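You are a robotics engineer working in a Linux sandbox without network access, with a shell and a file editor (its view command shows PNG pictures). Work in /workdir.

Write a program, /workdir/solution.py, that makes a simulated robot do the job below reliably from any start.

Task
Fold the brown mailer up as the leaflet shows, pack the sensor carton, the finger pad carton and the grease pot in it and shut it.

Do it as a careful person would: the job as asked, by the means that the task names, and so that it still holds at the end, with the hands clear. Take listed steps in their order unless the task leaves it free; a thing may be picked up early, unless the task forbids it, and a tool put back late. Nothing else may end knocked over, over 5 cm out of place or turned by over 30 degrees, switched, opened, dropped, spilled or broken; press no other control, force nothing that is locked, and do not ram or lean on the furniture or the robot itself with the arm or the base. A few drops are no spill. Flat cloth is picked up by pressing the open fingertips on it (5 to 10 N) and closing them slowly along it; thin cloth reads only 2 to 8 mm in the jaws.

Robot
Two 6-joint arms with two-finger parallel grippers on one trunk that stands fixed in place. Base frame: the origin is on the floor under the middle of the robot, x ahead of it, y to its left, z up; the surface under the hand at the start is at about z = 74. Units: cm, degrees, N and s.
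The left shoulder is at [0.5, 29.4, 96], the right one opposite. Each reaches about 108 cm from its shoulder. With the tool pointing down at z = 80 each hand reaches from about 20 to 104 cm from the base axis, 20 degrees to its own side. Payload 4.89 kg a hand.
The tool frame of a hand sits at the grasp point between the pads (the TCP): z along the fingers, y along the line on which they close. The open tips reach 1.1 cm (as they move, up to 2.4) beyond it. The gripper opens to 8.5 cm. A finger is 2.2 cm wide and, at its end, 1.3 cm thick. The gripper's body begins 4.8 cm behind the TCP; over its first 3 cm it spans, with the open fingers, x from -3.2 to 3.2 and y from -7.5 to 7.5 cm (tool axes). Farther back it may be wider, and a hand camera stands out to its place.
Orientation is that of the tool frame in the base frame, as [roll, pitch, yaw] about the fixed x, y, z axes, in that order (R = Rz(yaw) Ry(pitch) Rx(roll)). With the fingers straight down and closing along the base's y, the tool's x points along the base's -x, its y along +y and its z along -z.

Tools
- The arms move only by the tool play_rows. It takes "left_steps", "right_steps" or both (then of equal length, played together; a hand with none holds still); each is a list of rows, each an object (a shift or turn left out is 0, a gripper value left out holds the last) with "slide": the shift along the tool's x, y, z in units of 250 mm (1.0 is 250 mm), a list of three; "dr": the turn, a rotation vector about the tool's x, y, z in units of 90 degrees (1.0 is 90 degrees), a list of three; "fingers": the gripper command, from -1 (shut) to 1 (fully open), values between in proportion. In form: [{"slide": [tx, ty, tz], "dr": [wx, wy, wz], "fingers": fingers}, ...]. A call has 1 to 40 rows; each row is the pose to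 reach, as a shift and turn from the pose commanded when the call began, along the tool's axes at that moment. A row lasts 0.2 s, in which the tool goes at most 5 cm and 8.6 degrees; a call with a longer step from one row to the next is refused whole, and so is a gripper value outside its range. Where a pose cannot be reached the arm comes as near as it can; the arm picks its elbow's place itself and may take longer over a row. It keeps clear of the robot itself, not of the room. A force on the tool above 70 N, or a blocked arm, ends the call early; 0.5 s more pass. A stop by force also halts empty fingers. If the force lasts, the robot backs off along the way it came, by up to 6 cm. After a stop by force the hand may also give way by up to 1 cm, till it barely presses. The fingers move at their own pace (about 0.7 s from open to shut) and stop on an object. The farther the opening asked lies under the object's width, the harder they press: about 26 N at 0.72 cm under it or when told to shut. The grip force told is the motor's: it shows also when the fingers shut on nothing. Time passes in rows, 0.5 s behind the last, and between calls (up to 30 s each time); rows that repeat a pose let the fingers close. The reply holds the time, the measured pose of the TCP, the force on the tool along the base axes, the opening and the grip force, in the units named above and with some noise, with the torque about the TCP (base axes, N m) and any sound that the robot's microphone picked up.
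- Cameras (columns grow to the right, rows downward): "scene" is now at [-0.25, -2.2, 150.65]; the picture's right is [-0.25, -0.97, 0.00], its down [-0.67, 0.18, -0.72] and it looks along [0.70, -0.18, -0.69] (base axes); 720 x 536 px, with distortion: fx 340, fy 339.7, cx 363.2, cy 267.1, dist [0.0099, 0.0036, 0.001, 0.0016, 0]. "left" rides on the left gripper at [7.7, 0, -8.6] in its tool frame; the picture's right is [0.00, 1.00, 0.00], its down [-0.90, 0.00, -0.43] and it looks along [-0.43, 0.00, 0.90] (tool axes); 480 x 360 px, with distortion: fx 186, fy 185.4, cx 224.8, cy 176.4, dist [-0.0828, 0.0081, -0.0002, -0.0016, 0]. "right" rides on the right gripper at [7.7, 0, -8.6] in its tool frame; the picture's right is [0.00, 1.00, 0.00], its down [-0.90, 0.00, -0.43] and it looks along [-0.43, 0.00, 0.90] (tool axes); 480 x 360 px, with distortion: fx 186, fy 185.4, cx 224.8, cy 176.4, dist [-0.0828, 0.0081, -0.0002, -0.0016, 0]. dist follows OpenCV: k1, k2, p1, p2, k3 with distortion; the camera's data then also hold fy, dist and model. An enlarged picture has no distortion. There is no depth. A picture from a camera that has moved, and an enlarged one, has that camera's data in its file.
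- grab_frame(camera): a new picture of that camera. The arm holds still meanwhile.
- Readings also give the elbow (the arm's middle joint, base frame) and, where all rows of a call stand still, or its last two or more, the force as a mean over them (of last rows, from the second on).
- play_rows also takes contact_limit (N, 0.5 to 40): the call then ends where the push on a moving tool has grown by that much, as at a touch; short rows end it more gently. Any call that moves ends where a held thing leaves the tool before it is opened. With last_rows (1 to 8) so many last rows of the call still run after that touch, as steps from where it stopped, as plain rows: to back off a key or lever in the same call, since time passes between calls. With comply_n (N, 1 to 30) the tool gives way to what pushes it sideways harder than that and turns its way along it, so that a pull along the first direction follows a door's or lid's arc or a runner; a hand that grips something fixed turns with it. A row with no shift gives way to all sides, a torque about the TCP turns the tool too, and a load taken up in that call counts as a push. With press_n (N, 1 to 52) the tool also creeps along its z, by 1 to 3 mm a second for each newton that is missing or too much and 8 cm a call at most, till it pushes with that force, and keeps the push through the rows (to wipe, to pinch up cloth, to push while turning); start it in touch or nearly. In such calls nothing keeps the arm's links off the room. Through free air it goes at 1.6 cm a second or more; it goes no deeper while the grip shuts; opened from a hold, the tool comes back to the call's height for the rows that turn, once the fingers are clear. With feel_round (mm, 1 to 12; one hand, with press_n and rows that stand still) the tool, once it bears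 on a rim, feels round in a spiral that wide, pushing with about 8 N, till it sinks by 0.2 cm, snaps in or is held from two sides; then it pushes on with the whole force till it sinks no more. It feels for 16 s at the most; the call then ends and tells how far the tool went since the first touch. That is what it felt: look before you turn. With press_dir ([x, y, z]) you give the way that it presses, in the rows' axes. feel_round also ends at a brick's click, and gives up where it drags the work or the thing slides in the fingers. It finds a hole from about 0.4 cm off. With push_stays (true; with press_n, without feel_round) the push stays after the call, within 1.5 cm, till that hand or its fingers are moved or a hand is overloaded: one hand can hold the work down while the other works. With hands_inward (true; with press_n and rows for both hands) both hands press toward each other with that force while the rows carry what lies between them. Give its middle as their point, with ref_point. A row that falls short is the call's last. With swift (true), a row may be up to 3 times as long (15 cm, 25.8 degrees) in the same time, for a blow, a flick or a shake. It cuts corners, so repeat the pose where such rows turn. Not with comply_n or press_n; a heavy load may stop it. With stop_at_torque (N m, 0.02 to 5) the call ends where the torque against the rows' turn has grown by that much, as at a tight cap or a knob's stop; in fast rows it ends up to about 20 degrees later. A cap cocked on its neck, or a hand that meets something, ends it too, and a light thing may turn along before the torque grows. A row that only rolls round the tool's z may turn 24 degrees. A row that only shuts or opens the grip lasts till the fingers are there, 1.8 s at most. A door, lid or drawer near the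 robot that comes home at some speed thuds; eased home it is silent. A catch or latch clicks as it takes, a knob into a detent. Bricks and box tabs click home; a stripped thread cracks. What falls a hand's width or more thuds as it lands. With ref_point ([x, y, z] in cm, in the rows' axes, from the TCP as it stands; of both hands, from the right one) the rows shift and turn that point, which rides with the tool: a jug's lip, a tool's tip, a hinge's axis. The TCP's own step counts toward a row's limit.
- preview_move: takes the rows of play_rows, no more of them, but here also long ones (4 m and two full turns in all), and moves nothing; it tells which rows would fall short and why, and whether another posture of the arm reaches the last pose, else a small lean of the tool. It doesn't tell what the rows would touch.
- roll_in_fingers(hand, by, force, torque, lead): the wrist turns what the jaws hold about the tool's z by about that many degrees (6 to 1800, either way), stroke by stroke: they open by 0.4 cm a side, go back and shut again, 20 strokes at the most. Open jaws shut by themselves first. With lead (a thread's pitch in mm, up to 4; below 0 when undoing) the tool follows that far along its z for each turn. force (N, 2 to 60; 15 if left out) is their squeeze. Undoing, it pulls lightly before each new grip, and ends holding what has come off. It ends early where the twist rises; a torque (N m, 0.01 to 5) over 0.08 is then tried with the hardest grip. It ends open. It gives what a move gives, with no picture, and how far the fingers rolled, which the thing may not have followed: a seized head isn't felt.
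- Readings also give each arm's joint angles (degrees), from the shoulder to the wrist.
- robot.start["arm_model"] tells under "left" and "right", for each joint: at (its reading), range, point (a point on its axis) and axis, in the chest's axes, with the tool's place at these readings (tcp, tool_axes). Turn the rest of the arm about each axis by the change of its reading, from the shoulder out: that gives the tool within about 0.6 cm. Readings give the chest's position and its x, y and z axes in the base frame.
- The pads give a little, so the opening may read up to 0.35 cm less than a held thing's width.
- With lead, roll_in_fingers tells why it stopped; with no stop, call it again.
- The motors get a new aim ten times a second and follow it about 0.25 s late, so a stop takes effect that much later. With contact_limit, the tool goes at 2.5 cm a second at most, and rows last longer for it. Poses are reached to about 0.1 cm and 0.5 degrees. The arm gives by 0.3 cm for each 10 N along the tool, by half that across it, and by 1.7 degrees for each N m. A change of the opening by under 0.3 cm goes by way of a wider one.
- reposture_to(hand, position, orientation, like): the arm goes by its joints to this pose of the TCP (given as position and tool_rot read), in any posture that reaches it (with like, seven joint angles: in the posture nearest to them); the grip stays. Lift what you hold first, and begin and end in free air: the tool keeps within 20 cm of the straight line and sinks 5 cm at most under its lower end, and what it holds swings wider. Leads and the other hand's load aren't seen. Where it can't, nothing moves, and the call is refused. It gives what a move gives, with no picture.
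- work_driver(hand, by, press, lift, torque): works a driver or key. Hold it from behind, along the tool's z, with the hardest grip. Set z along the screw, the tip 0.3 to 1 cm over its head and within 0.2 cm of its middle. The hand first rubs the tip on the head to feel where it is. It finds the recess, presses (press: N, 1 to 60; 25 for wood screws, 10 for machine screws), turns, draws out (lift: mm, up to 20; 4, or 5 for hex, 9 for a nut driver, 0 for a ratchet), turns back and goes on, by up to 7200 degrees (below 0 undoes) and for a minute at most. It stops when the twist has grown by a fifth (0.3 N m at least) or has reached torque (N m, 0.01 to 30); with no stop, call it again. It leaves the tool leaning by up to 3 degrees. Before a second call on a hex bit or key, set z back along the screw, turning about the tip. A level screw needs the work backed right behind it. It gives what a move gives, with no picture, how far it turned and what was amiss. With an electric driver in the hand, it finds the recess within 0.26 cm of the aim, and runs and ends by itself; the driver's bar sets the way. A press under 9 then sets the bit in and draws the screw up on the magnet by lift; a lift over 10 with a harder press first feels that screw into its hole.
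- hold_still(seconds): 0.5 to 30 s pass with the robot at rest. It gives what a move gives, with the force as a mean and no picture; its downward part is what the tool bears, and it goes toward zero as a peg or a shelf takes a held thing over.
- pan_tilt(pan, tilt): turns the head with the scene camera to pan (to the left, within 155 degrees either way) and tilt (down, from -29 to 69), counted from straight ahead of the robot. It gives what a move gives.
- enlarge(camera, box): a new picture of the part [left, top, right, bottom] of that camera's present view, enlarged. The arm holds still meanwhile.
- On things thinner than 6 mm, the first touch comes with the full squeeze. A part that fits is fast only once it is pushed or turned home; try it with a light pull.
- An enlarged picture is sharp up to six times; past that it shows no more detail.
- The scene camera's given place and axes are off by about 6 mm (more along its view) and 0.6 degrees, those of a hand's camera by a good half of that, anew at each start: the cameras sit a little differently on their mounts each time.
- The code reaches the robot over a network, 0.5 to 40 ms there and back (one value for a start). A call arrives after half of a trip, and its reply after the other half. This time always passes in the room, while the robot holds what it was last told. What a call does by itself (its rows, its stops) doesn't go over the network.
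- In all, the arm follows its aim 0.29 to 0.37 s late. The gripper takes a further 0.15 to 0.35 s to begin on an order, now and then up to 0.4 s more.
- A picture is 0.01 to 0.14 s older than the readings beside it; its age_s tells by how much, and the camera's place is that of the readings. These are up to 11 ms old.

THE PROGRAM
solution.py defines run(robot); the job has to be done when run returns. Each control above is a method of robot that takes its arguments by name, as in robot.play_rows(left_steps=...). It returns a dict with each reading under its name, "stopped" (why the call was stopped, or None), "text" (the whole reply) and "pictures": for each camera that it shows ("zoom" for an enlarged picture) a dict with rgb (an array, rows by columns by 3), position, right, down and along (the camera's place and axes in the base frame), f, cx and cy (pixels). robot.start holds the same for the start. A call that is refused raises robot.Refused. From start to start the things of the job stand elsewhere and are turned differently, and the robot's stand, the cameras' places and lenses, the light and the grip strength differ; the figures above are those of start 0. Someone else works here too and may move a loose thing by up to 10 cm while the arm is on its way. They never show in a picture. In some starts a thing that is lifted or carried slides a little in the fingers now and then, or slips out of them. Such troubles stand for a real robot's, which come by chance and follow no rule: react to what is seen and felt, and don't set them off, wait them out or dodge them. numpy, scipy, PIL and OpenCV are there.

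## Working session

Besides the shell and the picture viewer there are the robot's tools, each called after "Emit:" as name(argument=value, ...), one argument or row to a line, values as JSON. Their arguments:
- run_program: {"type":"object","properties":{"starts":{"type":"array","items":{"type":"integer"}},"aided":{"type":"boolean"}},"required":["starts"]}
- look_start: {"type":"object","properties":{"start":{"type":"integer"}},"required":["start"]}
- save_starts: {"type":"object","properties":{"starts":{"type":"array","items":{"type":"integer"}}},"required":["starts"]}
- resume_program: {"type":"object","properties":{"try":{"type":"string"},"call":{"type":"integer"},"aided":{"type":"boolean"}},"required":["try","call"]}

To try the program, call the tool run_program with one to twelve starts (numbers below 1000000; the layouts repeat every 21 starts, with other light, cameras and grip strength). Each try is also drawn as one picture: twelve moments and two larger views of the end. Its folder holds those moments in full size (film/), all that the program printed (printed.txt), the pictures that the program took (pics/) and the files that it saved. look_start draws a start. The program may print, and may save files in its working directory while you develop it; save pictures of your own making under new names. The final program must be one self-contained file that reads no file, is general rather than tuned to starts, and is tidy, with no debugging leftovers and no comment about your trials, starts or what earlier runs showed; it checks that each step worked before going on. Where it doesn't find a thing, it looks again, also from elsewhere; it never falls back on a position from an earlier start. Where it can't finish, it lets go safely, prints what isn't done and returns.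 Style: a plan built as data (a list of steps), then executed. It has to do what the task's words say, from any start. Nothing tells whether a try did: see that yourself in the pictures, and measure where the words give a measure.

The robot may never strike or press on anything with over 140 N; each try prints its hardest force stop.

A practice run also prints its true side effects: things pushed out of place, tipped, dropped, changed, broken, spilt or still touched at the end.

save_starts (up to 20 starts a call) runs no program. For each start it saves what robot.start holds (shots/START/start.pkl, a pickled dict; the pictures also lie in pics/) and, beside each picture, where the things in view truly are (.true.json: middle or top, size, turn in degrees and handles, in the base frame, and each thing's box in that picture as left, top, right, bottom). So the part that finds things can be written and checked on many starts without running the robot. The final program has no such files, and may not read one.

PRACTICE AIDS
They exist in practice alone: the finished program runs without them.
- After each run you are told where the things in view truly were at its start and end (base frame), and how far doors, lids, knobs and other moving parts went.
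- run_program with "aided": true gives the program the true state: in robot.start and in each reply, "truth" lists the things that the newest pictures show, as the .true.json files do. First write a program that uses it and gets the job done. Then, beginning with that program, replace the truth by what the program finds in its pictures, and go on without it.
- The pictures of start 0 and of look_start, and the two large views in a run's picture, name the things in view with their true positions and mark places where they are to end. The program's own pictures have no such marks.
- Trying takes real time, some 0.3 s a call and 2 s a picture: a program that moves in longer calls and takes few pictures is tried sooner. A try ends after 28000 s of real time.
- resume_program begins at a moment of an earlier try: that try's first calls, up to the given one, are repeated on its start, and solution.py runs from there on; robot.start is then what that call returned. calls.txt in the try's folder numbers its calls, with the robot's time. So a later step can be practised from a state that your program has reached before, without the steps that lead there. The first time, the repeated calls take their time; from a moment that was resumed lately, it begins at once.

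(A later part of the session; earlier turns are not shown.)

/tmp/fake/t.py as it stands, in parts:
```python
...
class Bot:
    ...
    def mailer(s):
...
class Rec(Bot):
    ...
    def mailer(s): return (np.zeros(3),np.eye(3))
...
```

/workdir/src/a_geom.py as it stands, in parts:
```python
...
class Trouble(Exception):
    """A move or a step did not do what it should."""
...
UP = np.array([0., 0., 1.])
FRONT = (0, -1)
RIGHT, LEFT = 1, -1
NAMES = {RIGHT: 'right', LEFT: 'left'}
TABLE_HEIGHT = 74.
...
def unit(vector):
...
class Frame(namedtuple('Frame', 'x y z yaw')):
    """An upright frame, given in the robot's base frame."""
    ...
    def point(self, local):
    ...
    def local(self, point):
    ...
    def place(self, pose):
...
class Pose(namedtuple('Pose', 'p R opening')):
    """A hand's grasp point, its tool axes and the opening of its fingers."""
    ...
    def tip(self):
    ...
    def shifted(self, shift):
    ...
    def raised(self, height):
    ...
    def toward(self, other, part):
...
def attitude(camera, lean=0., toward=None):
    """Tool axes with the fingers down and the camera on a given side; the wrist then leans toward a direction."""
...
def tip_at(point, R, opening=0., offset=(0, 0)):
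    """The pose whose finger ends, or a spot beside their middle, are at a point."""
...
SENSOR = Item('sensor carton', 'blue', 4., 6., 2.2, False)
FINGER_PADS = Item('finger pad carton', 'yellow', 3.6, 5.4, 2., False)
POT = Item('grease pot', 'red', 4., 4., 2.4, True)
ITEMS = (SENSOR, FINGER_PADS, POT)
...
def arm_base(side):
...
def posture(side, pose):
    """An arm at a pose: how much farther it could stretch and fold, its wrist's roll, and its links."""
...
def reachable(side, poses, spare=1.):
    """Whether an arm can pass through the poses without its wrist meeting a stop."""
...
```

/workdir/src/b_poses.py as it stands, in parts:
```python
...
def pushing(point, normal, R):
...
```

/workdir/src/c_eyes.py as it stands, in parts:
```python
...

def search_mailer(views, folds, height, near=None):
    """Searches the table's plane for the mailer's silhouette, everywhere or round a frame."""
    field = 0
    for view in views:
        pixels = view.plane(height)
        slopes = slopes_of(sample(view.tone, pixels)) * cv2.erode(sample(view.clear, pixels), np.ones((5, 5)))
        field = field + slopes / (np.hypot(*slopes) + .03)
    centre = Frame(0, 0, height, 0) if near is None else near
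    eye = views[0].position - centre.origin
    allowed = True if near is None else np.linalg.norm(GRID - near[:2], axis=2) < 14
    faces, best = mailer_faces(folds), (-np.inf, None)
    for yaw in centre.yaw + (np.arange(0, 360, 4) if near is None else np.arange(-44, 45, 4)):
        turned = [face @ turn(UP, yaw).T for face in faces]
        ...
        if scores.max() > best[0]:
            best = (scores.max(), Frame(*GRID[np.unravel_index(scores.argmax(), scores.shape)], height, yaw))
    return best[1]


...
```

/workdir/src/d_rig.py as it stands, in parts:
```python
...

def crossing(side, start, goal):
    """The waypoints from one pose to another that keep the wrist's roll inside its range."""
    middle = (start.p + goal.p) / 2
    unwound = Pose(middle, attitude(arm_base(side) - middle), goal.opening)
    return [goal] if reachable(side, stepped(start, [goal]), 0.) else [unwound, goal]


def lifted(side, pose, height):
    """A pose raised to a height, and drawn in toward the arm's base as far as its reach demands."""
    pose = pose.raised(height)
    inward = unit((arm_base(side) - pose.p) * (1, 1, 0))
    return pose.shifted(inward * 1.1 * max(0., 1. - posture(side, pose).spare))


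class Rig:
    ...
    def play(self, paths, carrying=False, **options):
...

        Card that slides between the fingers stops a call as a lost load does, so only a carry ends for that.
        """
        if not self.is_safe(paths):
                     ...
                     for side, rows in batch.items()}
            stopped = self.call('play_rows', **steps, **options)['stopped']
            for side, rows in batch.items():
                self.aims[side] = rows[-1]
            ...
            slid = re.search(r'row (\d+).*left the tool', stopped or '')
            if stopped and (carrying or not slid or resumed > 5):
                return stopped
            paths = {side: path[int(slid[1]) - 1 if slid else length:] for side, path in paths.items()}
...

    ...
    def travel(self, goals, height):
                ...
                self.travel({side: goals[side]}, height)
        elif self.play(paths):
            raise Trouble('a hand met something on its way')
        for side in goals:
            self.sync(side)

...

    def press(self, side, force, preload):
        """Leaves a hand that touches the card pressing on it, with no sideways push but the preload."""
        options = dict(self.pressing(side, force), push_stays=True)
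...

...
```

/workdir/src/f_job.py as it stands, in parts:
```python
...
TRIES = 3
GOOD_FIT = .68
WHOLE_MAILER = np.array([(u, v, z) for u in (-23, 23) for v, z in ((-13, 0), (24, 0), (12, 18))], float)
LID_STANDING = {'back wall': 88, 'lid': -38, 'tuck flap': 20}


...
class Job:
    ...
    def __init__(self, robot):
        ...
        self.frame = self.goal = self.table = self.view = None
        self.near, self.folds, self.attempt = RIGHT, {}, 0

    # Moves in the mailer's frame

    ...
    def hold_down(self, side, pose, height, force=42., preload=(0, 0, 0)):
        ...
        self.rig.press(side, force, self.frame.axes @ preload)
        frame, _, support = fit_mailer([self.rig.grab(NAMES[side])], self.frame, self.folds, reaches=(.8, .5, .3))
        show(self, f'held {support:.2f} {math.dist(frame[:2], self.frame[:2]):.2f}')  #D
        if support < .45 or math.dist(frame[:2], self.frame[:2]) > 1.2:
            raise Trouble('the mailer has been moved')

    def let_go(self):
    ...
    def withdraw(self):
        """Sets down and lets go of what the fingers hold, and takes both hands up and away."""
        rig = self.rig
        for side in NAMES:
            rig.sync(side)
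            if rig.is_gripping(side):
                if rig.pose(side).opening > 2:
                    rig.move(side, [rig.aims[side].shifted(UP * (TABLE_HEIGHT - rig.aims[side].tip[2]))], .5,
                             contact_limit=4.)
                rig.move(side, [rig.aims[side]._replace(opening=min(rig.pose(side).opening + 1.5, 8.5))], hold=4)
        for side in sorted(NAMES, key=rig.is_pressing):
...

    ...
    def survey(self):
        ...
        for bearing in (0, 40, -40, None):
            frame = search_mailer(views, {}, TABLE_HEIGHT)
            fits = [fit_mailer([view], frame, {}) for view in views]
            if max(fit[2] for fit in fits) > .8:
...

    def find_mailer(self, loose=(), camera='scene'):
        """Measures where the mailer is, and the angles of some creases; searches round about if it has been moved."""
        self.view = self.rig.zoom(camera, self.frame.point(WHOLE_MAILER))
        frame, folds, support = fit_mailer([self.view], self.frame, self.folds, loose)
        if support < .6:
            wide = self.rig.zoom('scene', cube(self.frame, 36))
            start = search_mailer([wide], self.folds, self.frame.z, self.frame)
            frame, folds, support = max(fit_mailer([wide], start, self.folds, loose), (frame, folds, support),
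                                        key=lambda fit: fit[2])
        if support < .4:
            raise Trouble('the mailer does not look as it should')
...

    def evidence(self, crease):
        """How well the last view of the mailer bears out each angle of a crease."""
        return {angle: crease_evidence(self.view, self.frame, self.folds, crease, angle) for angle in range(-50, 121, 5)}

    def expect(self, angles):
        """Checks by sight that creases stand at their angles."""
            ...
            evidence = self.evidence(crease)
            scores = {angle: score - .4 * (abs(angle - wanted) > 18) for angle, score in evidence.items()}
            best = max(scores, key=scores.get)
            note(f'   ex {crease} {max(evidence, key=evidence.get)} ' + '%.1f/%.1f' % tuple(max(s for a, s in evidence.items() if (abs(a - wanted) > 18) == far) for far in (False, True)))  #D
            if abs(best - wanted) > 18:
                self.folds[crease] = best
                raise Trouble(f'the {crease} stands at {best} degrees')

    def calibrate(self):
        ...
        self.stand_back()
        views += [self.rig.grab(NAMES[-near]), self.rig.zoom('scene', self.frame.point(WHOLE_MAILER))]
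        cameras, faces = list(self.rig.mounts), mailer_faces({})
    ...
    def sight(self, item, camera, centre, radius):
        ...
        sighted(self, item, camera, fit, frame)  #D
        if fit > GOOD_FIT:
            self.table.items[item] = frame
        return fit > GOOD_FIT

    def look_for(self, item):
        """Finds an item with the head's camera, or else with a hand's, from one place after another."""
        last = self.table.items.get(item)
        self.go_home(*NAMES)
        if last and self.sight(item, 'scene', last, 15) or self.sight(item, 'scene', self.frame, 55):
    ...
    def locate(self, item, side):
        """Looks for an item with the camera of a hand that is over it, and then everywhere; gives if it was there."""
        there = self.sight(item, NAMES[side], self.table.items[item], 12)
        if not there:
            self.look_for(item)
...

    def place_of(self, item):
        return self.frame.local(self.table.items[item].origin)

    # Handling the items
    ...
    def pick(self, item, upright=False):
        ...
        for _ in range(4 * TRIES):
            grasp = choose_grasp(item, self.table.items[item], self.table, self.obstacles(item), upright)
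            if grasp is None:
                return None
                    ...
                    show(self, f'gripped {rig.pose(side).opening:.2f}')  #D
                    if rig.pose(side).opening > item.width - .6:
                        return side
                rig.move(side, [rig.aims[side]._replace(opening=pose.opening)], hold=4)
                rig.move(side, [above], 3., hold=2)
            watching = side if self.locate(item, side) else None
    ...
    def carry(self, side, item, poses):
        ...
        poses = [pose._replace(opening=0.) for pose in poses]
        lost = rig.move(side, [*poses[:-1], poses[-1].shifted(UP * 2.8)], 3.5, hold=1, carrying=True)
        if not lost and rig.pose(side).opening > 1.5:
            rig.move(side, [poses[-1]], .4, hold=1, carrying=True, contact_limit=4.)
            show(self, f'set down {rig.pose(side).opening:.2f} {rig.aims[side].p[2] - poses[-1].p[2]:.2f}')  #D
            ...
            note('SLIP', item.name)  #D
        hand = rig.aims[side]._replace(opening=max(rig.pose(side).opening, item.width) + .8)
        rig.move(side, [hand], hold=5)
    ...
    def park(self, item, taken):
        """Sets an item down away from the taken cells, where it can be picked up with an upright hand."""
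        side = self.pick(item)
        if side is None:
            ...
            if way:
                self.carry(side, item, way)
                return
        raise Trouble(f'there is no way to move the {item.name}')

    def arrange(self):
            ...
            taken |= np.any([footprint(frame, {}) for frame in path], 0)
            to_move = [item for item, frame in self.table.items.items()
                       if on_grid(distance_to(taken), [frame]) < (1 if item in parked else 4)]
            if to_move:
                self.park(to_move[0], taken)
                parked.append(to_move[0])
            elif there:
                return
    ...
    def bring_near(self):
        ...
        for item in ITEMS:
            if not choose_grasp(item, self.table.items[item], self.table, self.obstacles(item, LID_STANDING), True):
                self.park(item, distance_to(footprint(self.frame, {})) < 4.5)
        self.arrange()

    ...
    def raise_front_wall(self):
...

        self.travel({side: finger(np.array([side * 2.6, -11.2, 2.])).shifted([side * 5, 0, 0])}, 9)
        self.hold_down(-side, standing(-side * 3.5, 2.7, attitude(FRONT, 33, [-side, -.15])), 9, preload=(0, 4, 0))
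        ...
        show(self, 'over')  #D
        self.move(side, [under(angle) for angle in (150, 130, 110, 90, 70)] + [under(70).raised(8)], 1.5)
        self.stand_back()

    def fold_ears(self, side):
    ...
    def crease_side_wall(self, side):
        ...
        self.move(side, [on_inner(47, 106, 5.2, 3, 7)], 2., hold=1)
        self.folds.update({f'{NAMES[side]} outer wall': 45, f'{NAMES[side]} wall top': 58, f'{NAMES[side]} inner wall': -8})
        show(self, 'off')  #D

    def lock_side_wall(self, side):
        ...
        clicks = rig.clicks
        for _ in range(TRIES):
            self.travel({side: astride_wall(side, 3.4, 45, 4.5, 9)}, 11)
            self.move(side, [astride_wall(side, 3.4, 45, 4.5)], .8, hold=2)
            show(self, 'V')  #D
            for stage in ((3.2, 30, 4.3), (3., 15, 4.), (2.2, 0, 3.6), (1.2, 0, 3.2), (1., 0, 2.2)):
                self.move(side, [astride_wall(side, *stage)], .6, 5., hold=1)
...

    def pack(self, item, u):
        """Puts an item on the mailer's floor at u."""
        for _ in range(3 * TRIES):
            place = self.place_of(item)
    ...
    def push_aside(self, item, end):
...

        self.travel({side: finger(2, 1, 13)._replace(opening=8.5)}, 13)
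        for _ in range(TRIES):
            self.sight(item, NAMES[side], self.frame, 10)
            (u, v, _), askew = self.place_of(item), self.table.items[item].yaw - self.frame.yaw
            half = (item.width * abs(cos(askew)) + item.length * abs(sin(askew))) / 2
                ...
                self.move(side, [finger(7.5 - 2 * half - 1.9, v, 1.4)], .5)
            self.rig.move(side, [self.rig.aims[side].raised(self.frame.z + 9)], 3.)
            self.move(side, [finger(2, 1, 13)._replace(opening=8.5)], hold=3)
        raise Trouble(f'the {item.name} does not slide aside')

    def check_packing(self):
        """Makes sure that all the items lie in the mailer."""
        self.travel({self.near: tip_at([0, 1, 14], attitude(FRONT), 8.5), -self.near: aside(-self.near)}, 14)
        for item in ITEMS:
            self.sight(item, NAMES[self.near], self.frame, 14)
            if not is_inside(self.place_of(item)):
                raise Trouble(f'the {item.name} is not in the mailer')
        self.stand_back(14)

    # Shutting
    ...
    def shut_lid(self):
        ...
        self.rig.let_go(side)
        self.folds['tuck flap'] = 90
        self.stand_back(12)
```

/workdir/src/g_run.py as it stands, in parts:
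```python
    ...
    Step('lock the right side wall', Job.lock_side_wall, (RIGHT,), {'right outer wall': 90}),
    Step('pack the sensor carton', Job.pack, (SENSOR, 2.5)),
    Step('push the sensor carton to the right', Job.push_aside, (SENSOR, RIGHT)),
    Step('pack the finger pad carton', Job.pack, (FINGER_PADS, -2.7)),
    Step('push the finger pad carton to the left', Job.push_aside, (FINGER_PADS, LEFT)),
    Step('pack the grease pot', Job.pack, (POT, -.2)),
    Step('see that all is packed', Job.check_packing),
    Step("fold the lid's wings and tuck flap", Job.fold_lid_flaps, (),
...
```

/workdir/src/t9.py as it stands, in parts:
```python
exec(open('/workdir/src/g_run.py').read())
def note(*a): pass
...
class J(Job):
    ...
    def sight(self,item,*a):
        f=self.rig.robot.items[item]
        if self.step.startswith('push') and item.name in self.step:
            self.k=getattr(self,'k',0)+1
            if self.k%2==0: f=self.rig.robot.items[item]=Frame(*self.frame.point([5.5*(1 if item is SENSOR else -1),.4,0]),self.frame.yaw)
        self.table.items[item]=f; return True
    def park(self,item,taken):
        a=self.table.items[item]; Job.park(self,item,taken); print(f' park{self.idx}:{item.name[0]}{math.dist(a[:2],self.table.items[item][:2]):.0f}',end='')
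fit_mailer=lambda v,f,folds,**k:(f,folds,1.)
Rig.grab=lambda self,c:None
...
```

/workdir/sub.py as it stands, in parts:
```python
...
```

```bash
cd /workdir && python3 - <<'EOF'
from sub import sub
sub('d_rig.py',
'''def crossing(side, start, goal):
    """The waypoints from one pose to another that keep the wrist's roll inside its range."""
    middle = (start.p + goal.p) / 2
    unwound = Pose(middle, attitude(arm_base(side) - middle), goal.opening)
    return [goal] if reachable(side, stepped(start, [goal]), 0.) else [unwound, goal]


def lifted(side, pose, height):
    """A pose raised to a height, and drawn in toward the arm's base as far as its reach demands."""
    pose = pose.raised(height)
    inward = unit((arm_base(side) - pose.p) * (1, 1, 0))
    return pose.shifted(inward * 1.1 * max(0., 1. - posture(side, pose).spare))
''',
'''def within_reach(side, pose, room=1.):
    """A pose drawn in toward the arm's base, or pushed out from it, as far as the arm demands."""
    inward = unit((arm_base(side) - pose.p) * (1, 1, 0))
    for _ in range(3):
        arm = posture(side, pose)
        pose = pose.shifted(inward * 1.1 * (max(0., 1. - arm.spare) - max(0., room - arm.room)))
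    return pose


def lifted(side, pose, height):
    return within_reach(side, pose.raised(height))


def crossing(side, start, goal):
    """The waypoints from one pose to another that keep the wrist off the body and its roll inside its range."""
    middle = start.toward(goal, .5)
    unwound = middle._replace(R=attitude(arm_base(side) - middle.p))
    ways = [[goal]] + [[within_reach(side, via, 6.), goal] for via in (middle, unwound)]
    return next((way for way in ways if reachable(side, stepped(start, way), 0.)), ways[-1])
''',
'''        Card that slides between the fingers stops a call as a lost load does, so only a carry ends for that.
''',
'''        What slides between the fingers stops a call as a lost load does, so the rows go on unless a load is gone.
''',
'''            stopped = self.call('play_rows', **steps, **options)['stopped']
''',
'''            reply = self.call('play_rows', **steps, **options)
            stopped = reply['stopped'] or ('a pose was out of reach' if 'out of reach' in reply['text'] else None)
''',
'''            if stopped and (carrying or not slid or resumed > 5):
''',
'''            if stopped and (not slid or resumed > 5 or carrying and not all(map(self.has_load, paths))):
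''',
'''    def press(self, side, force, preload):
''',
'''    def has_load(self, side):
        return self.pose(side).opening > 2.5

    def press(self, side, force, preload):
''',
'''        elif self.play(paths):
            raise Trouble('a hand met something on its way')
''',
'''        elif stopped := self.play(paths):
            raise Trouble(stopped)
''')
sub('c_eyes.py',
'''def search_mailer(views, folds, height, near=None):
    """Searches the table's plane for the mailer's silhouette, everywhere or round a frame."""
    field = 0
    for view in views:
        pixels = view.plane(height)
''',
'''def search_mailer(views, folds, centre, radius, spin):
    """Searches the table's plane for the mailer's silhouette, within a distance and a turn of a frame."""
    field = 0
    for view in views:
        pixels = view.plane(centre.z)
''',
'''    centre = Frame(0, 0, height, 0) if near is None else near
    eye = views[0].position - centre.origin
    allowed = True if near is None else np.linalg.norm(GRID - near[:2], axis=2) < 14
''',
'''    eye = views[0].position - centre.origin
    allowed = np.linalg.norm(GRID - centre[:2], axis=2) < radius
''',
'''centre.yaw + (np.arange(0, 360, 4) if near is None else np.arange(-44, 45, 4)):''',
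'''centre.yaw + np.arange(-spin, spin + 1, 4):''',
'''scores.shape)], height, yaw))''', '''scores.shape)], centre.z, yaw))''')
sub('f_job.py',
'''LID_STANDING = {'back wall': 88, 'lid': -38, 'tuck flap': 20}
''',
'''LID_STANDING = {'back wall': 88, 'lid': -38, 'tuck flap': 20, 'left back ear': -41, 'right back ear': -41}
''',
'''        self.near, self.folds, self.attempt = RIGHT, {}, 0
''',
'''        self.near, self.folds, self.attempt = RIGHT, {}, 0
        self.grasps = {}
''',
'''        frame, _, support = fit_mailer([self.rig.grab(NAMES[side])], self.frame, self.folds, reaches=(.8, .5, .3))
        show(self, f'held {support:.2f} {math.dist(frame[:2], self.frame[:2]):.2f}')  #D
        if support < .45 or math.dist(frame[:2], self.frame[:2]) > 1.2:
            raise Trouble('the mailer has been moved')
''',
'''        if not (self.is_in_place(self.rig.grab(NAMES[side])) or self.is_in_place(self.picture('scene'))):
            raise Trouble('the mailer has been moved')
''',
'''        """Sets down and lets go of what the fingers hold, and takes both hands up and away."""
        rig = self.rig
        for side in NAMES:
            rig.sync(side)
            if rig.is_gripping(side):
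                if rig.pose(side).opening > 2:
                    rig.move(side, [rig.aims[side].shifted(UP * (TABLE_HEIGHT - rig.aims[side].tip[2]))], .5,
                             contact_limit=4.)
                rig.move(''',
'''        """Puts a held item back, lets go of the card, and takes both hands up and away."""
        rig = self.rig
        for side in NAMES:
            rig.sync(side)
            if side in self.grasps:
                grasp = self.grasps.pop(side)
                if np.linalg.norm(grasp.p - rig.aims[side].p) > 1:
                    rig.travel({side: grasp.shifted(UP * 2.8)}, TABLE_HEIGHT + 19)
                    rig.move(side, [grasp], .4, contact_limit=4.)
            if rig.is_gripping(side):
                rig.move(''',
'''            frame = search_mailer(views, {}, TABLE_HEIGHT)
''',
'''            frame = search_mailer(views, {}, Frame(70, 0, TABLE_HEIGHT, 0), 120, 180)
''',
'''    def find_mailer(self, loose=(), camera='scene'):
        """Measures where the mailer is, and the angles of some creases; searches round about if it has been moved."""
        self.view = self.rig.zoom(camera, self.frame.point(WHOLE_MAILER))
        frame, folds, support = fit_mailer([self.view], self.frame, self.folds, loose)
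        if support < .6:
            wide = self.rig.zoom('scene', cube(self.frame, 36))
            start = search_mailer([wide], self.folds, self.frame.z, self.frame)
            frame, folds, support = max(fit_mailer([wide], start, self.folds, loose), (frame, folds, support),
                                        key=lambda fit: fit[2])
''',
'''    def picture(self, camera):
        return self.rig.zoom(camera, self.frame.point(WHOLE_MAILER))

    def is_in_place(self, view):
        frame, _, support = fit_mailer([view], self.frame, self.folds, reaches=(.8, .5, .3))
        show(self, f'held {support:.2f} {math.dist(frame[:2], self.frame[:2]):.2f}')  #D
        return support > .45 and math.dist(frame[:2], self.frame[:2]) < 1.2

    def find_mailer(self, loose=(), camera='scene'):
        """Measures where the mailer is, and the angles of some creases; searches round about if it has been moved."""
        self.view = self.picture(camera)
        frame, folds, support = fit_mailer([self.view], self.frame, self.folds, loose)
        for enough, radius, spin in ((.6, 14, 44), (.45, 40, 180)):
            if support < enough:
                wide = self.rig.zoom('scene', cube(self.frame, 22 + radius))
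                start = search_mailer([wide], self.folds, self.frame, radius, spin)
                frame, folds, support = max(fit_mailer([wide], start, self.folds, loose), (frame, folds, support),
                                            key=lambda fit: fit[2])
''',
'''        return {angle: crease_evidence(self.view, self.frame, self.folds, crease, angle) for angle in range(-50, 121, 5)}
''',
'''        return {angle: crease_evidence(self.view, self.frame, self.folds, crease, angle)
                for angle in range(-50, 121, 5)}
''',
'''            scores = {angle: score - .4 * (abs(angle - wanted) > 18) for angle, score in evidence.items()}
            best = max(scores, key=scores.get)
''',
'''            best = max(evidence, key=evidence.get)
            score = max(evidence[angle] for angle in evidence if abs(angle - wanted) <= 18)
''',
'''            if abs(best - wanted) > 18:
                self.folds[crease] = best
                raise Trouble(f'the {crease} stands at {best} degrees')
''',
'''            if score < max(.7, evidence[best] - .7):
                self.folds[crease] = best
                raise Trouble(f'the {crease} is not seen where it should stand')
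''',
'''self.rig.zoom('scene', self.frame.point(WHOLE_MAILER))]''', '''self.picture('scene')]''',
'''        if fit > GOOD_FIT:
            self.table.items[item] = frame
        return fit > GOOD_FIT
''',
'''        seen_well = fit > GOOD_FIT or fit > FAIR_FIT and is_inside(self.frame.local(frame.origin))
        if seen_well:
            self.table.items[item] = frame
        return seen_well
''',
'''GOOD_FIT = .68
''', '''GOOD_FIT, FAIR_FIT = .68, .45
''',
'''        last = self.table.items.get(item)
''', '''        last = self.table.items.pop(item, None)
''',
'''        there = self.sight(item, NAMES[side], self.table.items[item], 12)
''', '''        there = self.sight(item, NAMES[side], self.where(item), 12)
''',
'''    def place_of(self, item):
        return self.frame.local(self.table.items[item].origin)
''',
'''    def where(self, item):
        if item not in self.table.items:
            self.look_for(item)
        return self.table.items[item]

    def place_of(self, item):
        return self.frame.local(self.where(item).origin)
''',
'''            grasp = choose_grasp(item, self.table.items[item], self.table, self.obstacles(item), upright)
''', '''            grasp = choose_grasp(item, self.where(item), self.table, self.obstacles(item), upright)
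''',
'''                    if rig.pose(side).opening > item.width - .6:
                        return side
''', '''                    if rig.pose(side).opening > item.width - .6:
                        self.grasps[side] = rig.aims[side]
                        return side
''',
'''        lost = rig.move(side, [*poses[:-1], poses[-1].shifted(UP * 2.8)], 3.5, hold=1, carrying=True)
        if not lost and rig.pose(side).opening > 1.5:
            rig.move(''',
'''        stopped = rig.move(side, [*poses[:-1], poses[-1].shifted(UP * 2.8)], 3.5, hold=1, carrying=True)
        if rig.has_load(side):
            if stopped:
                raise Trouble(stopped)
            rig.move(''',
'''        hand = rig.aims[side]._replace(opening=max(''', '''        del self.grasps[side]
        hand = rig.aims[side]._replace(opening=max(''',
'''        """Sets an item down away from the taken cells, where it can be picked up with an upright hand."""
''', '''        """Sets an item down away from the taken cells, where an upright hand reaches it; gives if it got there."""
''',
'''                self.carry(side, item, way)
                return
''', '''                self.carry(side, item, way)
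                return math.dist(self.where(item)[:2], spot[:2]) < 2.5
''',
'''            to_move = [item for item, frame in self.table.items.items()
                       if on_grid(distance_to(taken), [frame]) < (1 if item in parked else 4)]
            if to_move:
                self.park(to_move[0], taken)
                parked.append(to_move[0])
''', '''            to_move = [item for item in ITEMS
                       if on_grid(distance_to(taken), [self.where(item)]) < (1 if item in parked else 5)]
            if to_move:
                if self.park(to_move[0], taken):
                    parked.append(to_move[0])
''',
'''            if not choose_grasp(item, self.table.items[item], self.table, self.obstacles(item, LID_STANDING), True):
                self.park(item, distance_to(footprint(self.frame, {})) < 4.5)
''', '''            for _ in range(TRIES):
                if (choose_grasp(item, self.where(item), self.table, self.obstacles(item, LID_STANDING), True)
                        or self.park(item, distance_to(footprint(self.frame, {})) < 4.5)):
                    break
''',
'''[under(70).raised(8)], 1.5)
''', '''[under(70).raised(8)], 1.5)
        self.folds.update({'left front ear': -32, 'right front ear': -32})
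''',
'''        self.folds.update({f'{NAMES[side]} outer wall': 45, f'{NAMES[side]} wall top': 58, f'{NAMES[side]} inner wall': -8})
''', '''        self.folds.update({f'{NAMES[side]} {name}': angle
                           for name, angle in (('outer wall', 45), ('wall top', 58), ('inner wall', -8))})
''')
EOF
grep -n "search_mailer" src/t*.py src/e[0-9].py | head; python3 --version
```

```text
src/t1.py:4:    F=search_mailer(V,{},74.); t2=time.time()
Python 3.13.15
```

```bash
cd /workdir && python3 - <<'EOF'
from sub import sub
sub('f_job.py',
'''    def pack(self, item, u):
        """Puts an item on the mailer's floor at u."""
''',
'''    def pack(self, item, u, end=None):
        self.put_in(item, u)
        if end:
            self.push_aside(item, end)

    def put_in(self, item, u):
        """Puts an item on the mailer's floor at u."""
''',
'''        self.travel({side: finger(2, 1, 13)._replace(opening=8.5)}, 13)
        for _ in range(TRIES):
            self.sight(item, NAMES[side], self.frame, 10)
            (u, v, _), askew''',
'''        for _ in range(TRIES + 1):
            self.see_inside(item, side, finger(2, 1, 13)._replace(opening=8.5))
            (u, v, _), askew''',
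'''            self.rig.move(side, [self.rig.aims[side].raised(self.frame.z + 9)], 3.)
            self.move(side, [finger(2, 1, 13)._replace(opening=8.5)], hold=3)
''', '',
'''    def check_packing(self):
        """Makes sure that all the items lie in the mailer."""
        self.travel({self.near: tip_at([0, 1, 14], attitude(FRONT), 8.5), -self.near: aside(-self.near)}, 14)
        for item in ITEMS:
            self.sight(item, NAMES[self.near], self.frame, 14)
            if not is_inside(self.place_of(item)):
                raise Trouble(f'the {item.name} is not in the mailer')
        self.stand_back(14)
''',
'''    def see_inside(self, item, side, lookout):
        """Makes sure, with the camera of a hand at a pose over the mailer, that an item lies in it."""
        for _ in range(TRIES):
            if np.linalg.norm(self.rig.aims[side].p - self.frame.point(lookout.p)) > .5:
                self.travel({side: lookout}, 13)
            there = self.locate(item, side)
            if not is_inside(self.place_of(item)):
                break
            if there:
                return
            self.go_home(-side)
        raise Trouble(f'the {item.name} is not seen in the mailer')

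    def check_packing(self):
        self.stand_back(14)
        for item in ITEMS:
            self.see_inside(item, self.near, tip_at([0, 1, 14], attitude(FRONT), 8.5))
        self.stand_back(14)
''')
sub('g_run.py',
'''    Step('pack the sensor carton', Job.pack, (SENSOR, 2.5)),
    Step('push the sensor carton to the right', Job.push_aside, (SENSOR, RIGHT)),
    Step('pack the finger pad carton', Job.pack, (FINGER_PADS, -2.7)),
    Step('push the finger pad carton to the left', Job.push_aside, (FINGER_PADS, LEFT)),
    Step('pack the grease pot', Job.pack, (POT, -.2)),
''',
'''    Step('pack the sensor carton at the right end', Job.pack, (SENSOR, 2.5, RIGHT)),
    Step('pack the finger pad carton at the left end', Job.pack, (FINGER_PADS, -2.7, LEFT)),
    Step('pack the grease pot between them', Job.pack, (POT, -.2)),
''')
sub('t9.py',
'''        if self.step.startswith('push') and item.name in self.step:
''', '''        if getattr(self,'pushing',0):
''',
'''    def park(self,item,taken):
        a=self.table.items[item]; Job.park(self,item,taken); print(f' park{self.idx}:{item.name[0]}{math.dist(a[:2],self.table.items[item][:2]):.0f}',end='')
''', '''    def push_aside(self,*a): self.pushing=1; Job.push_aside(self,*a); self.pushing=0
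    def picture(self,c): pass
    def park(self,item,taken):
        a=self.table.items[item]; r=Job.park(self,item,taken); print(f' park{self.idx}:{item.name[0]}{math.dist(a[:2],self.table.items[item][:2]):.0f}',end=''); return r
''')
t=open('build').read()
t=t.replace("""run,k=a['resume'].split(':'); d=glob.glob(f"/workdir/runs/{run}*")[0]; st=open(f'{d}/state_{k}.pkl','rb').read();""","""run,k,*n=a['resume'].split(':'); d=glob.glob(f"/workdir/runs/{run}*")[0]; st=pickle.dumps(dict(pickle.load(open(f'{d}/state_{k}.pkl','rb')),index=int((n or [k])[0])));""")
open('build','w').write(t)
EOF
(./ot t9.py 0 1 2 3 4 5 6 7 8 9 10 > /tmp/a.txt 2>&1 & ./ot t9.py 11 12 13 14 15 16 17 18 19 20 > /tmp/b.txt 2>&1; wait); cat /tmp/a.txt /tmp/b.txt | cut -c1-220
```

```text
0 park1:g50 park2:s10 park2:f14 calls 276 11s
1 park1:g12 park2:s13 park2:f50 calls 271 11s
2 park1:g30 calls 256 9s
3 park1:f18 park1:g10 calls 266 18s
4 park1:g11 park2:f18 calls 265 13s
5 park1:g15 park2:f8 calls 265 9s
6 park1:g9 park2:s6 park2:f16 calls 273 10s
7 park1:g21 park2:f17 calls 266 15s
8 park1:s43 park1:g8 park2:f7 calls 274 10s
9 park1:g11 park2:f11 calls 265 10s
10 park1:g10 park2:s11 calls 265 9s
11 park1:g23 calls 256 16s
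12 park1:g10 calls 256 9s
13 park1:g27 park2:f10 calls 266 15s
14 park1:g12  UNSAFE gap 12.2 [(-1, 58.6, 16)]
  TROUBLE raise the front wall the arms cannot take that way ['raise_front_wall', 'travel', 'travel', 'play']
 calls 47 5s
15 park1:g31 park2:s10 park2:f22 calls 274 15s
16 park1:g17 park2:s22 calls 264 10s
17 park1:g48 calls 256 10s
18 park1:f18 park1:g17 calls 266 13s
19 park1:g23 park2:f13 calls 266 10s
20 park1:g17 park2:s4 park2:f7 calls 273 10s
```

```bash
cd /workdir && python3 - <<'EOF'
from sub import sub
sub('f_job.py',
'''finger(np.array([side * 2.6, -11.2, 2.])).shifted([side * 5, 0, 0])}, 9)''',
'''finger(np.array([side * 7.6, -8, 5.]))}, 9)''')
EOF
./ot t9.py 14 11 2 0
cat > src/t14.py <<'EOF'
import collections
for r in sorted(glob.glob('/workdir/runs/044*')):
    for f in sorted(glob.glob(r+'/view_*_scene.pkl')):
        d=pickle.load(open(f,'rb'))
        if d['step'] not in ('raise the front wall','raise the back wall'): continue
        v=load_file(f); fo={'back wall': 88, 'lid': -38, 'tuck flap': 20, 'left back ear': -41, 'right back ear': -41}
        if 'front' in d['step']: fo.update({'left front ear':-32,'right front ear':-32,'front wall':90,'lid':d['folds']['lid']}); cr=['front wall']
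        else: cr=['back wall','lid']
        F,fo,s=fit_mailer([v],Frame(*d['frame']),fo,cr); o=f'{r[-3:]} {s:.2f}'
        for c in cr:
            ev={a:crease_evidence(v,F,fo,c,a) for a in range(-50,121,5)}; w={'lid':-38}.get(c,90)
            o+=f" {c} {fo[c]:.0f} {max(ev,key=ev.get)} {max(x for a,x in ev.items() if abs(a-w)<=18):.1f}/{max(x for a,x in ev.items() if abs(a-w)>18):.1f}"
        print(o, {k[:1]+k[-8:]:round(t['now']) for k,t in d['truth'].items() if 'now' in t and abs(t['now'])>3})
EOF
./ot t14.py | cut -c1-200
```

```text
14 park1:g12 calls 255 9s
11 park1:g23 calls 256 14s
2 park1:g30 calls 256 9s
0 park1:g50 park2:s10 park2:f14 calls 276 9s
105 0.94 back wall 94 95 8.3/4.7 lid -36 -50 6.1/3.8 {'tuck flap': 21, 'lback ear': -40, 'llid': -35, 'back wall': 90, 'rback ear': -40}
105 0.89 front wall 92 95 5.5/4.5 {'lront ear': -33, 'font wall': 93, 'tuck flap': 21, 'lback ear': -40, 'llid': -35, 'back wall': 89, 'rront ear': -33, 'rback ear': -40}
106 0.94 back wall 94 90 7.0/4.1 lid -40 -45 4.6/3.2 {'rback ear': -40, 'llid': -36, 'tuck flap': 20, 'back wall': 90, 'lback ear': -40}
106 0.94 front wall 93 95 5.4/4.3 {'rback ear': -40, 'font wall': 93, 'rront ear': -33, 'lront ear': -33, 'llid': -36, 'tuck flap': 20, 'back wall': 88, 'lback ear': -40}
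107 1.00 back wall 95 95 6.1/4.4 lid -37 -45 4.0/3.0 {'rback ear': -41, 'back wall': 91, 'llid': -34, 'tuck flap': 21, 'lback ear': -41}
107 0.81 front wall 94 95 5.2/4.0 {'rront ear': -31, 'rback ear': -40, 'font wall': 93, 'back wall': 90, 'llid': -35, 'lront ear': -31, 'tuck flap': 21, 'lback ear': -40}
107 0.82 front wall 94 95 5.2/4.1 {'rront ear': -31, 'rback ear': -40, 'font wall': 93, 'back wall': 90, 'llid': -35, 'lront ear': -31, 'tuck flap': 21, 'lback ear': -40}
107 0.82 front wall 94 95 5.3/4.1 {'rront ear': -31, 'rback ear': -40, 'font wall': 93, 'back wall': 90, 'llid': -35, 'lront ear': -31, 'tuck flap': 21, 'lback ear': -40}
107 0.97 front wall 94 95 5.3/4.1 {'rront ear': -31, 'rback ear': -40, 'font wall': 92, 'back wall': 88, 'llid': -36, 'lront ear': -31, 'tuck flap': 21, 'lback ear': -40}
107 0.97 front wall 94 95 5.3/4.1 {'rront ear': -31, 'rback ear': -40, 'font wall': 92, 'back wall': 88, 'llid': -36, 'lront ear': -31, 'tuck flap': 21, 'lback ear': -40}
113 0.98 back wall 94 95 6.8/4.3 lid -37 -35 4.7/2.8 {'rback ear': -41, 'back wall': 91, 'llid': -35, 'tuck flap': 21, 'lback ear': -41}
113 0.83 front wall 96 95 5.2/4.0 {'rback ear': -41, 'rront ear': -30, 'back wall': 90, 'font wall': 92, 'llid': -35, 'tuck flap': 21, 'lback ear': -41, 'lront ear': -30}
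116 1.00 back wall 95 95 7.0/3.8 lid -38 -40 4.7/2.8 {'tuck flap': 20, 'llid': -35, 'back wall': 91, 'rback ear': -42, 'lback ear': -42}
116 0.78 front wall 89 95 5.3/3.9 {'tuck flap': 20, 'llid': -35, 'back wall': 90, 'rback ear': -42, 'lback ear': -42, 'lront ear': -34, 'font wall': 94, 'rront ear': -34}
119 0.98 back wall 93 90 6.5/4.2 lid -39 -45 4.5/3.3 {'lback ear': -42, 'back wall': 90, 'rback ear': -42, 'llid': -37, 'tuck flap': 20}
119 0.84 front wall 88 95 5.4/4.3 {'lront ear': -35, 'font wall': 94, 'lback ear': -42, 'back wall': 89, 'rront ear': -35, 'rback ear': -42, 'llid': -37, 'tuck flap': 20}
120 0.99 back wall 94 95 7.0/4.3 lid -37 -50 4.8/3.5 {'lback ear': -40, 'tuck flap': 20, 'rback ear': -40, 'llid': -34, 'back wall': 91}
120 0.86 front wall 92 95 5.4/4.0 {'lback ear': -40, 'tuck flap': 20, 'rback ear': -40, 'llid': -35, 'back wall': 89, 'lront ear': -33, 'font wall': 93, 'rront ear': -33}
```

```bash
cd /workdir && python3 - <<'EOF'
from sub import sub
sub('f_job.py',
'''        self.folds['tuck flap'] = 90
        self.stand_back(12)
''',
'''        self.folds['tuck flap'] = 90
        self.square_front(side)
        self.stand_back(12)

    def square_front(self, side):
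        """Pushes the front wall upright again, which the tuck flap has bent outward on its way in."""
        ready, home_in = (pushing(np.array([side * 3, v, 3.8]), (0, -1, 0), attitude(FRONT)) for v in (-6.6, -5.))
        self.travel({side: ready}, 9)
        show(self, 'ready')  #D
        self.rig.move(side, [self.frame.place(home_in)], .15, hold=8)
        show(self, 'squared')  #D
        self.rig.wait(3)
        self.move(side, [ready], .5, hold=1)
        show(self, 'off')  #D
''')
EOF
./ot t9.py 14 11 0; ./build
```

```text
14 park1:g12 calls 258 7s
11 park1:g23 calls 259 12s
0 park1:g50 park2:s10 park2:f14 calls 279 9s
1948 lines
```

Emit:
run_program(
  starts=[129,130,131,132,133,135,136,137,138,139,140,143],
  aided=true,
)

```text
start 129: the program ran to its end; ended at 949 s after 398 calls; force stops 0; side effects: none; picture: runs/046_start129/film.png
truly, at the start (base frame, cm): brown mailer middle [81.5, -19.0, 74.1], turned 43.0 degrees; sensor carton middle [86.6, 11.0, 75.1], turned 0.0 degrees; brown mailer inside top [81.2, -18.7, 74.2], turned 43.0 degrees; finger pad carton middle [91.8, 2.5, 75.0], turned -129.0 degrees; grease pot middle [47.0, -21.2, 75.2], turned 103.0 degrees; brown mailer left inner wall middle [68.9, -30.8, 74.1], turned to -0.0 degrees (shut 90.0, open 0.0); brown mailer left wall top middle [70.9, -28.9, 74.1], turned to -0.0 degrees (shut 90.0, open 0.0); brown mailer left outer wall middle [72.9, -27.0, 74.1], turned to -0.0 degrees (shut 90.0, open 0.0); brown mailer left front ear middle [78.6, -32.0, 74.1], turned to -0.0 degrees (shut 90.0, open 0.0); brown mailer left back ear middle [68.2, -21.0, 74.1], turned to 0.0 degrees (shut 90.0, open 0.0); brown mailer tuck flap middle [66.0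, -2.5, 74.1], turned to -0.0 degrees (shut 90.0, open 0.0); brown mailer left lid wing middle [63.5, -14.7, 74.1], turned to 0.0 degrees (shut 90.0, open 0.0); brown mailer front wall middle [86.7, -24.5, 74.1], turned to 0.0 degrees (shut 90.0, open 0.0); brown mailer back wall middle [76.2, -13.3, 74.1], turned to -0.0 degrees (shut 90.0, open 0.0); mailer leaflet middle [99.8, -36.1, 87.3], turned -136.0 degrees; masking tape middle [78.0, -66.2, 75.2], turned -135.0 degrees
truly, at the end (base frame, cm): brown mailer middle [64.7, -17.6, 74.1], turned -101.0 degrees; brown mailer inside top [65.1, -17.7, 74.2], turned -101.0 degrees; finger pad carton middle [66.3, -12.7, 75.2], turned -101.0 degrees; grease pot middle [65.3, -17.8, 75.4], turned 86.0 degrees; brown mailer right wall top middle [63.1, -26.3, 79.3], turned to 91.6 degrees (shut 90.0, open 0.0); shallow arm cover middle [70.0, 62.9, 76.3], turned -135.0 degrees; brown mailer right outer wall middle [63.0, -26.6, 76.7], turned to 89.5 degrees (shut 90.0, open 0.0); brown mailer right lid wing middle [63.0, -25.7, 77.2], turned to 88.8 degrees (shut 90.0, open 0.0); brown mailer right inner wall middle [63.1, -26.1, 76.8], turned to 87.6 degrees (shut 90.0, open 0.0); brown mailer lid middle [64.7, -17.6, 79.2], turned to 90.1 degrees (shut 90.0, open 0.0)
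truly, parts that move: brown mailer left inner wall turns from 90 (shut) to 0 (open) degrees: -0 at the start, -21.6 to 101.6 on the way, 86.2 at the end; brown mailer left wall top turns from 90 (shut) to 0 (open) degrees: -0 at the start, -0 to 94.1 on the way, 93 at the end; brown mailer left outer wall turns from 90 (shut) to 0 (open) degrees: -0 at the start, -0.3 to 90.5 on the way, 89.5 at the end; brown mailer left front ear turns from 90 (shut) to 0 (open) degrees: -0 at the start, -62.6 to 160.6 on the way, 89.4 at the end; brown mailer left back ear turns from 90 (shut) to 0 (open) degrees: 0 at the start, -71.5 to 151.6 on the way, 89.5 at the end; brown mailer tuck flap turns from 90 (shut) to 0 (open) degrees: -0 at the start, -3.6 to 137.3 on the way, 89.5 at the end; brown mailer left lid wing turns from 90 (shut) to 0 (open) degrees: 0 at the start, 0 to 142 on the way, 88.8 at the end; brown mailer front wall turns from 90 (shut) to 0 (open) degrees: 0 at the start, 0 to 158.4 on the way, 89 at the end
The finger pad carton has slipped from the fingers.
The mailer is folded, packed and shut.

start 130: the program ran to its end; ended at 834 s after 351 calls; force stops 0; side effects: none; picture: runs/046_start130/film.png
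truly, at the start (base frame, cm): brown mailer middle [80.6, -10.5, 74.1], turned 150.0 degrees; sensor carton middle [88.0, 6.5, 75.1], turned 83.0 degrees; brown mailer inside top [80.4, -10.8, 74.2], turned 150.0 degrees; finger pad carton middle [105.9, 11.0, 75.0], turned -135.0 degrees; grease pot middle [69.5, -39.4, 75.2], turned 157.0 degrees; brown mailer tuck flap middle [69.5, -30.1, 74.1], turned to -0.0 degrees (shut 90.0, open 0.0); brown mailer right inner wall middle [65.6, -1.9, 74.1], turned to -0.0 degrees (shut 90.0, open 0.0); brown mailer right lid wing middle [64.1, -18.9, 74.1], turned to 0.0 degrees (shut 90.0, open 0.0); brown mailer right wall top middle [68.0, -3.3, 74.1], turned to -0.0 degrees (shut 90.0, open 0.0); brown mailer lid middle [73.1, -23.8, 74.1], turned to -0.0 degrees (shut 90.0, open 0.0); brown mailer right front ear middle [74.7, 1.5, 74.1], turned to -0.0 degrees (shut 90.0, open 0.0); brown mailer right outer wall middle [70.4, -4.7, 74.1], turned to -0.0 degrees (shut 90.0, open 0.0); brown mailer right back ear middle [67.3, -11.6, 74.1], turned to 0.0 degrees (shut 90.0, open 0.0); brown mailer left lid wing middle [81.8, -28.9, 74.1], turned to 0.0 degrees (shut 90.0, open 0.0); brown mailer back wall middle [76.8, -17.2, 74.1], turned to -0.0 degrees (shut 90.0, open 0.0); brown mailer left back ear middle [86.5, -22.5, 74.1], turned to 0.0 degrees (shut 90.0, open 0.0)
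truly, at the end (base frame, cm): brown mailer middle [66.7, -17.4, 74.1], turned -91.0 degrees; sensor carton middle [67.2, -22.8, 75.3], turned 90.0 degrees; brown mailer inside top [67.1, -17.4, 74.2], turned -91.0 degrees; finger pad carton middle [67.4, -12.3, 75.2], turned -91.0 degrees; grease pot middle [67.3, -17.3, 75.4], turned 168.0 degrees; brown mailer right wall top middle [66.6, -26.3, 79.3], turned to 90.9 degrees (shut 90.0, open 0.0); brown mailer right front ear middle [63.5, -26.2, 76.7], turned to 89.4 degrees (shut 90.0, open 0.0); brown mailer right outer wall middle [66.6, -26.5, 76.7], turned to 89.4 degrees (shut 90.0, open 0.0); brown mailer right inner wall middle [66.6, -26.0, 76.8], turned to 88.3 degrees (shut 90.0, open 0.0); brown mailer right lid wing middle [75.5, -27.7, 83.1], turned to 0.0 degrees (shut 90.0, open 0.0); brown mailer right back ear middle [69.7, -26.3, 76.7], turned to 89.4 degrees (shut 90.0, open 0.0)
truly, parts that move: brown mailer tuck flap turns from 90 (shut) to 0 (open) degrees: -0 at the start, -2.1 to 139.4 on the way, 21.5 at the end; brown mailer right inner wall turns from 90 (shut) to 0 (open) degrees: -0 at the start, -36.6 to 106.3 on the way, 88.3 at the end; brown mailer right lid wing turns from 90 (shut) to 0 (open) degrees: 0 at the start, 0 to 0 on the way, 0 at the end; brown mailer right wall top turns from 90 (shut) to 0 (open) degrees: -0 at the start, -0 to 98.9 on the way, 90.9 at the end; brown mailer lid turns from 90 (shut) to 0 (open) degrees: -0 at the start, -72.8 to 7.6 on the way, -36.8 at the end; brown mailer right front ear turns from 90 (shut) to 0 (open) degrees: -0 at the start, -57.5 to 172 on the way, 89.4 at the end; brown mailer right outer wall turns from 90 (shut)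 to 0 (open) degrees: -0 at the start, -2.9 to 90.5 on the way, 89.4 at the end; brown mailer right back ear turns from 90 (shut) to 0 (open) degrees: 0 at the start, -40.6 to 154.3 on the way, 89.4 at the end
Trying to fold the right ears in: the right front ear is not seen where it should stand.
Trying to fold the lid's wings and tuck flap: the arms cannot take that way.
Trying to fold the lid's wings and tuck flap: a pose was out of reach.
Trying to fold the lid's wings and tuck flap: stopped in row 16 (right hand): the arm was blocked (forearm on something outside); the commanded pose is now the measured one.
Not done: fold the lid's wings and tuck flap; shut the lid

start 131: the program ran to its end; ended at 444 s after 189 calls; force stops 0; side effects: none; picture: runs/046_start131/film.png
truly, at the start (base frame, cm): brown mailer middle [71.0, -1.5, 74.1], turned -127.0 degrees; sensor carton middle [86.0, 23.7, 75.1], turned -8.0 degrees; brown mailer inside top [71.3, -1.7, 74.2], turned -127.0 degrees; finger pad carton middle [95.9, 13.8, 75.0], turned 74.0 degrees; grease pot middle [49.4, -12.4, 75.2], turned -27.0 degrees; brown mailer right inner wall middle [60.7, -15.4, 74.1], turned to -0.0 degrees (shut 90.0, open 0.0); brown mailer right wall top middle [62.3, -13.1, 74.1], turned to -0.0 degrees (shut 90.0, open 0.0); brown mailer right outer wall middle [64.0, -10.9, 74.1], turned to -0.0 degrees (shut 90.0, open 0.0); brown mailer right back ear middle [70.4, -14.8, 74.1], turned to 0.0 degrees (shut 90.0, open 0.0); brown mailer right front ear middle [58.3, -5.9, 74.1], turned to -0.0 degrees (shut 90.0, open 0.0); brown mailer right lid wing middle [77.3, -18.8, 74.1], turned to 0.0 degrees (shut 90.0, open 0.0); brown mailer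 back wall middle [77.1, -6.1, 74.1], turned to -0.0 degrees (shut 90.0, open 0.0); brown mailer front wall middle [64.8, 3.1, 74.1], turned to 0.0 degrees (shut 90.0, open 0.0); brown mailer lid middle [83.2, -10.6, 74.1], turned to -0.0 degrees (shut 90.0, open 0.0); brown mailer left front ear middle [71.5, 11.9, 74.1], turned to -0.0 degrees (shut 90.0, open 0.0); brown mailer tuck flap middle [89.1, -14.9, 74.1], turned to -0.0 degrees (shut 90.0, open 0.0)
truly, at the end (base frame, cm): brown mailer middle [62.4, -10.0, 74.1], turned -104.0 degrees; sensor carton middle [86.0, 23.7, 75.1], turned -8.0 degrees; brown mailer inside top [62.8, -10.1, 74.2], turned -104.0 degrees; finger pad carton middle [95.9, 13.8, 75.0], turned 74.0 degrees; grease pot middle [39.5, -22.7, 75.2], turned -27.0 degrees; shallow arm cover middle [66.5, 66.5, 76.3], turned -135.0 degrees; brown mailer right inner wall middle [58.1, -26.8, 74.1], turned to 0.0 degrees (shut 90.0, open 0.0); masking tape middle [74.5, -62.7, 75.2], turned -135.0 degrees; brown mailer right wall top middle [58.8, -24.1, 74.1], turned to 0.0 degrees (shut 90.0, open 0.0); brown mailer right outer wall middle [59.5, -21.4, 74.1], turned to -0.0 degrees (shut 90.0, open 0.0); brown mailer right front ear middle [52.4, -18.8, 74.1], turned to -0.0 degrees (shut 90.0, open 0.0)
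truly, parts that move: brown mailer right inner wall turns from 90 (shut) to 0 (open) degrees: -0 at the start, -0 to -0 on the way, 0 at the end; brown mailer right wall top turns from 90 (shut) to 0 (open) degrees: -0 at the start, -0 to -0 on the way, 0 at the end; brown mailer right outer wall turns from 90 (shut) to 0 (open) degrees: -0 at the start, -0 to -0 on the way, -0 at the end; brown mailer right back ear turns from 90 (shut) to 0 (open) degrees: 0 at the start, 0 to 0 on the way, 0 at the end; brown mailer right front ear turns from 90 (shut) to 0 (open) degrees: -0 at the start, -0 to -0 on the way, -0 at the end; brown mailer right lid wing turns from 90 (shut) to 0 (open) degrees: 0 at the start, 0 to 0 on the way, 0 at the end; brown mailer back wall turns from 90 (shut) to 0 (open) degrees: -0 at the start, -0 to -0 on the way, -0 at the end; brown mailer front wall turns from 90 (shut) to 0 (open) degrees: 0 at the start, 0 to 0.2 on the way, 0.2 at the end
Trying to bring the far items near: the finger pad carton could not be gripped.
Trying to bring the far items near: the finger pad carton could not be gripped.
Trying to bring the far items near: the finger pad carton could not be gripped.
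Not done: bring the far items near; check the cameras against the blank; raise the back wall; raise the front wall; fold the right ears in; fold the left ears in; raise and crease the left side wall; lock the left side wall; raise and crease the right side wall; lock the right side wall; pack the sensor carton at the right end; pack the finger pad carton at the left end; pack the grease pot between them; see that all is packed; fold the lid's wings and tuck flap; shut the lid

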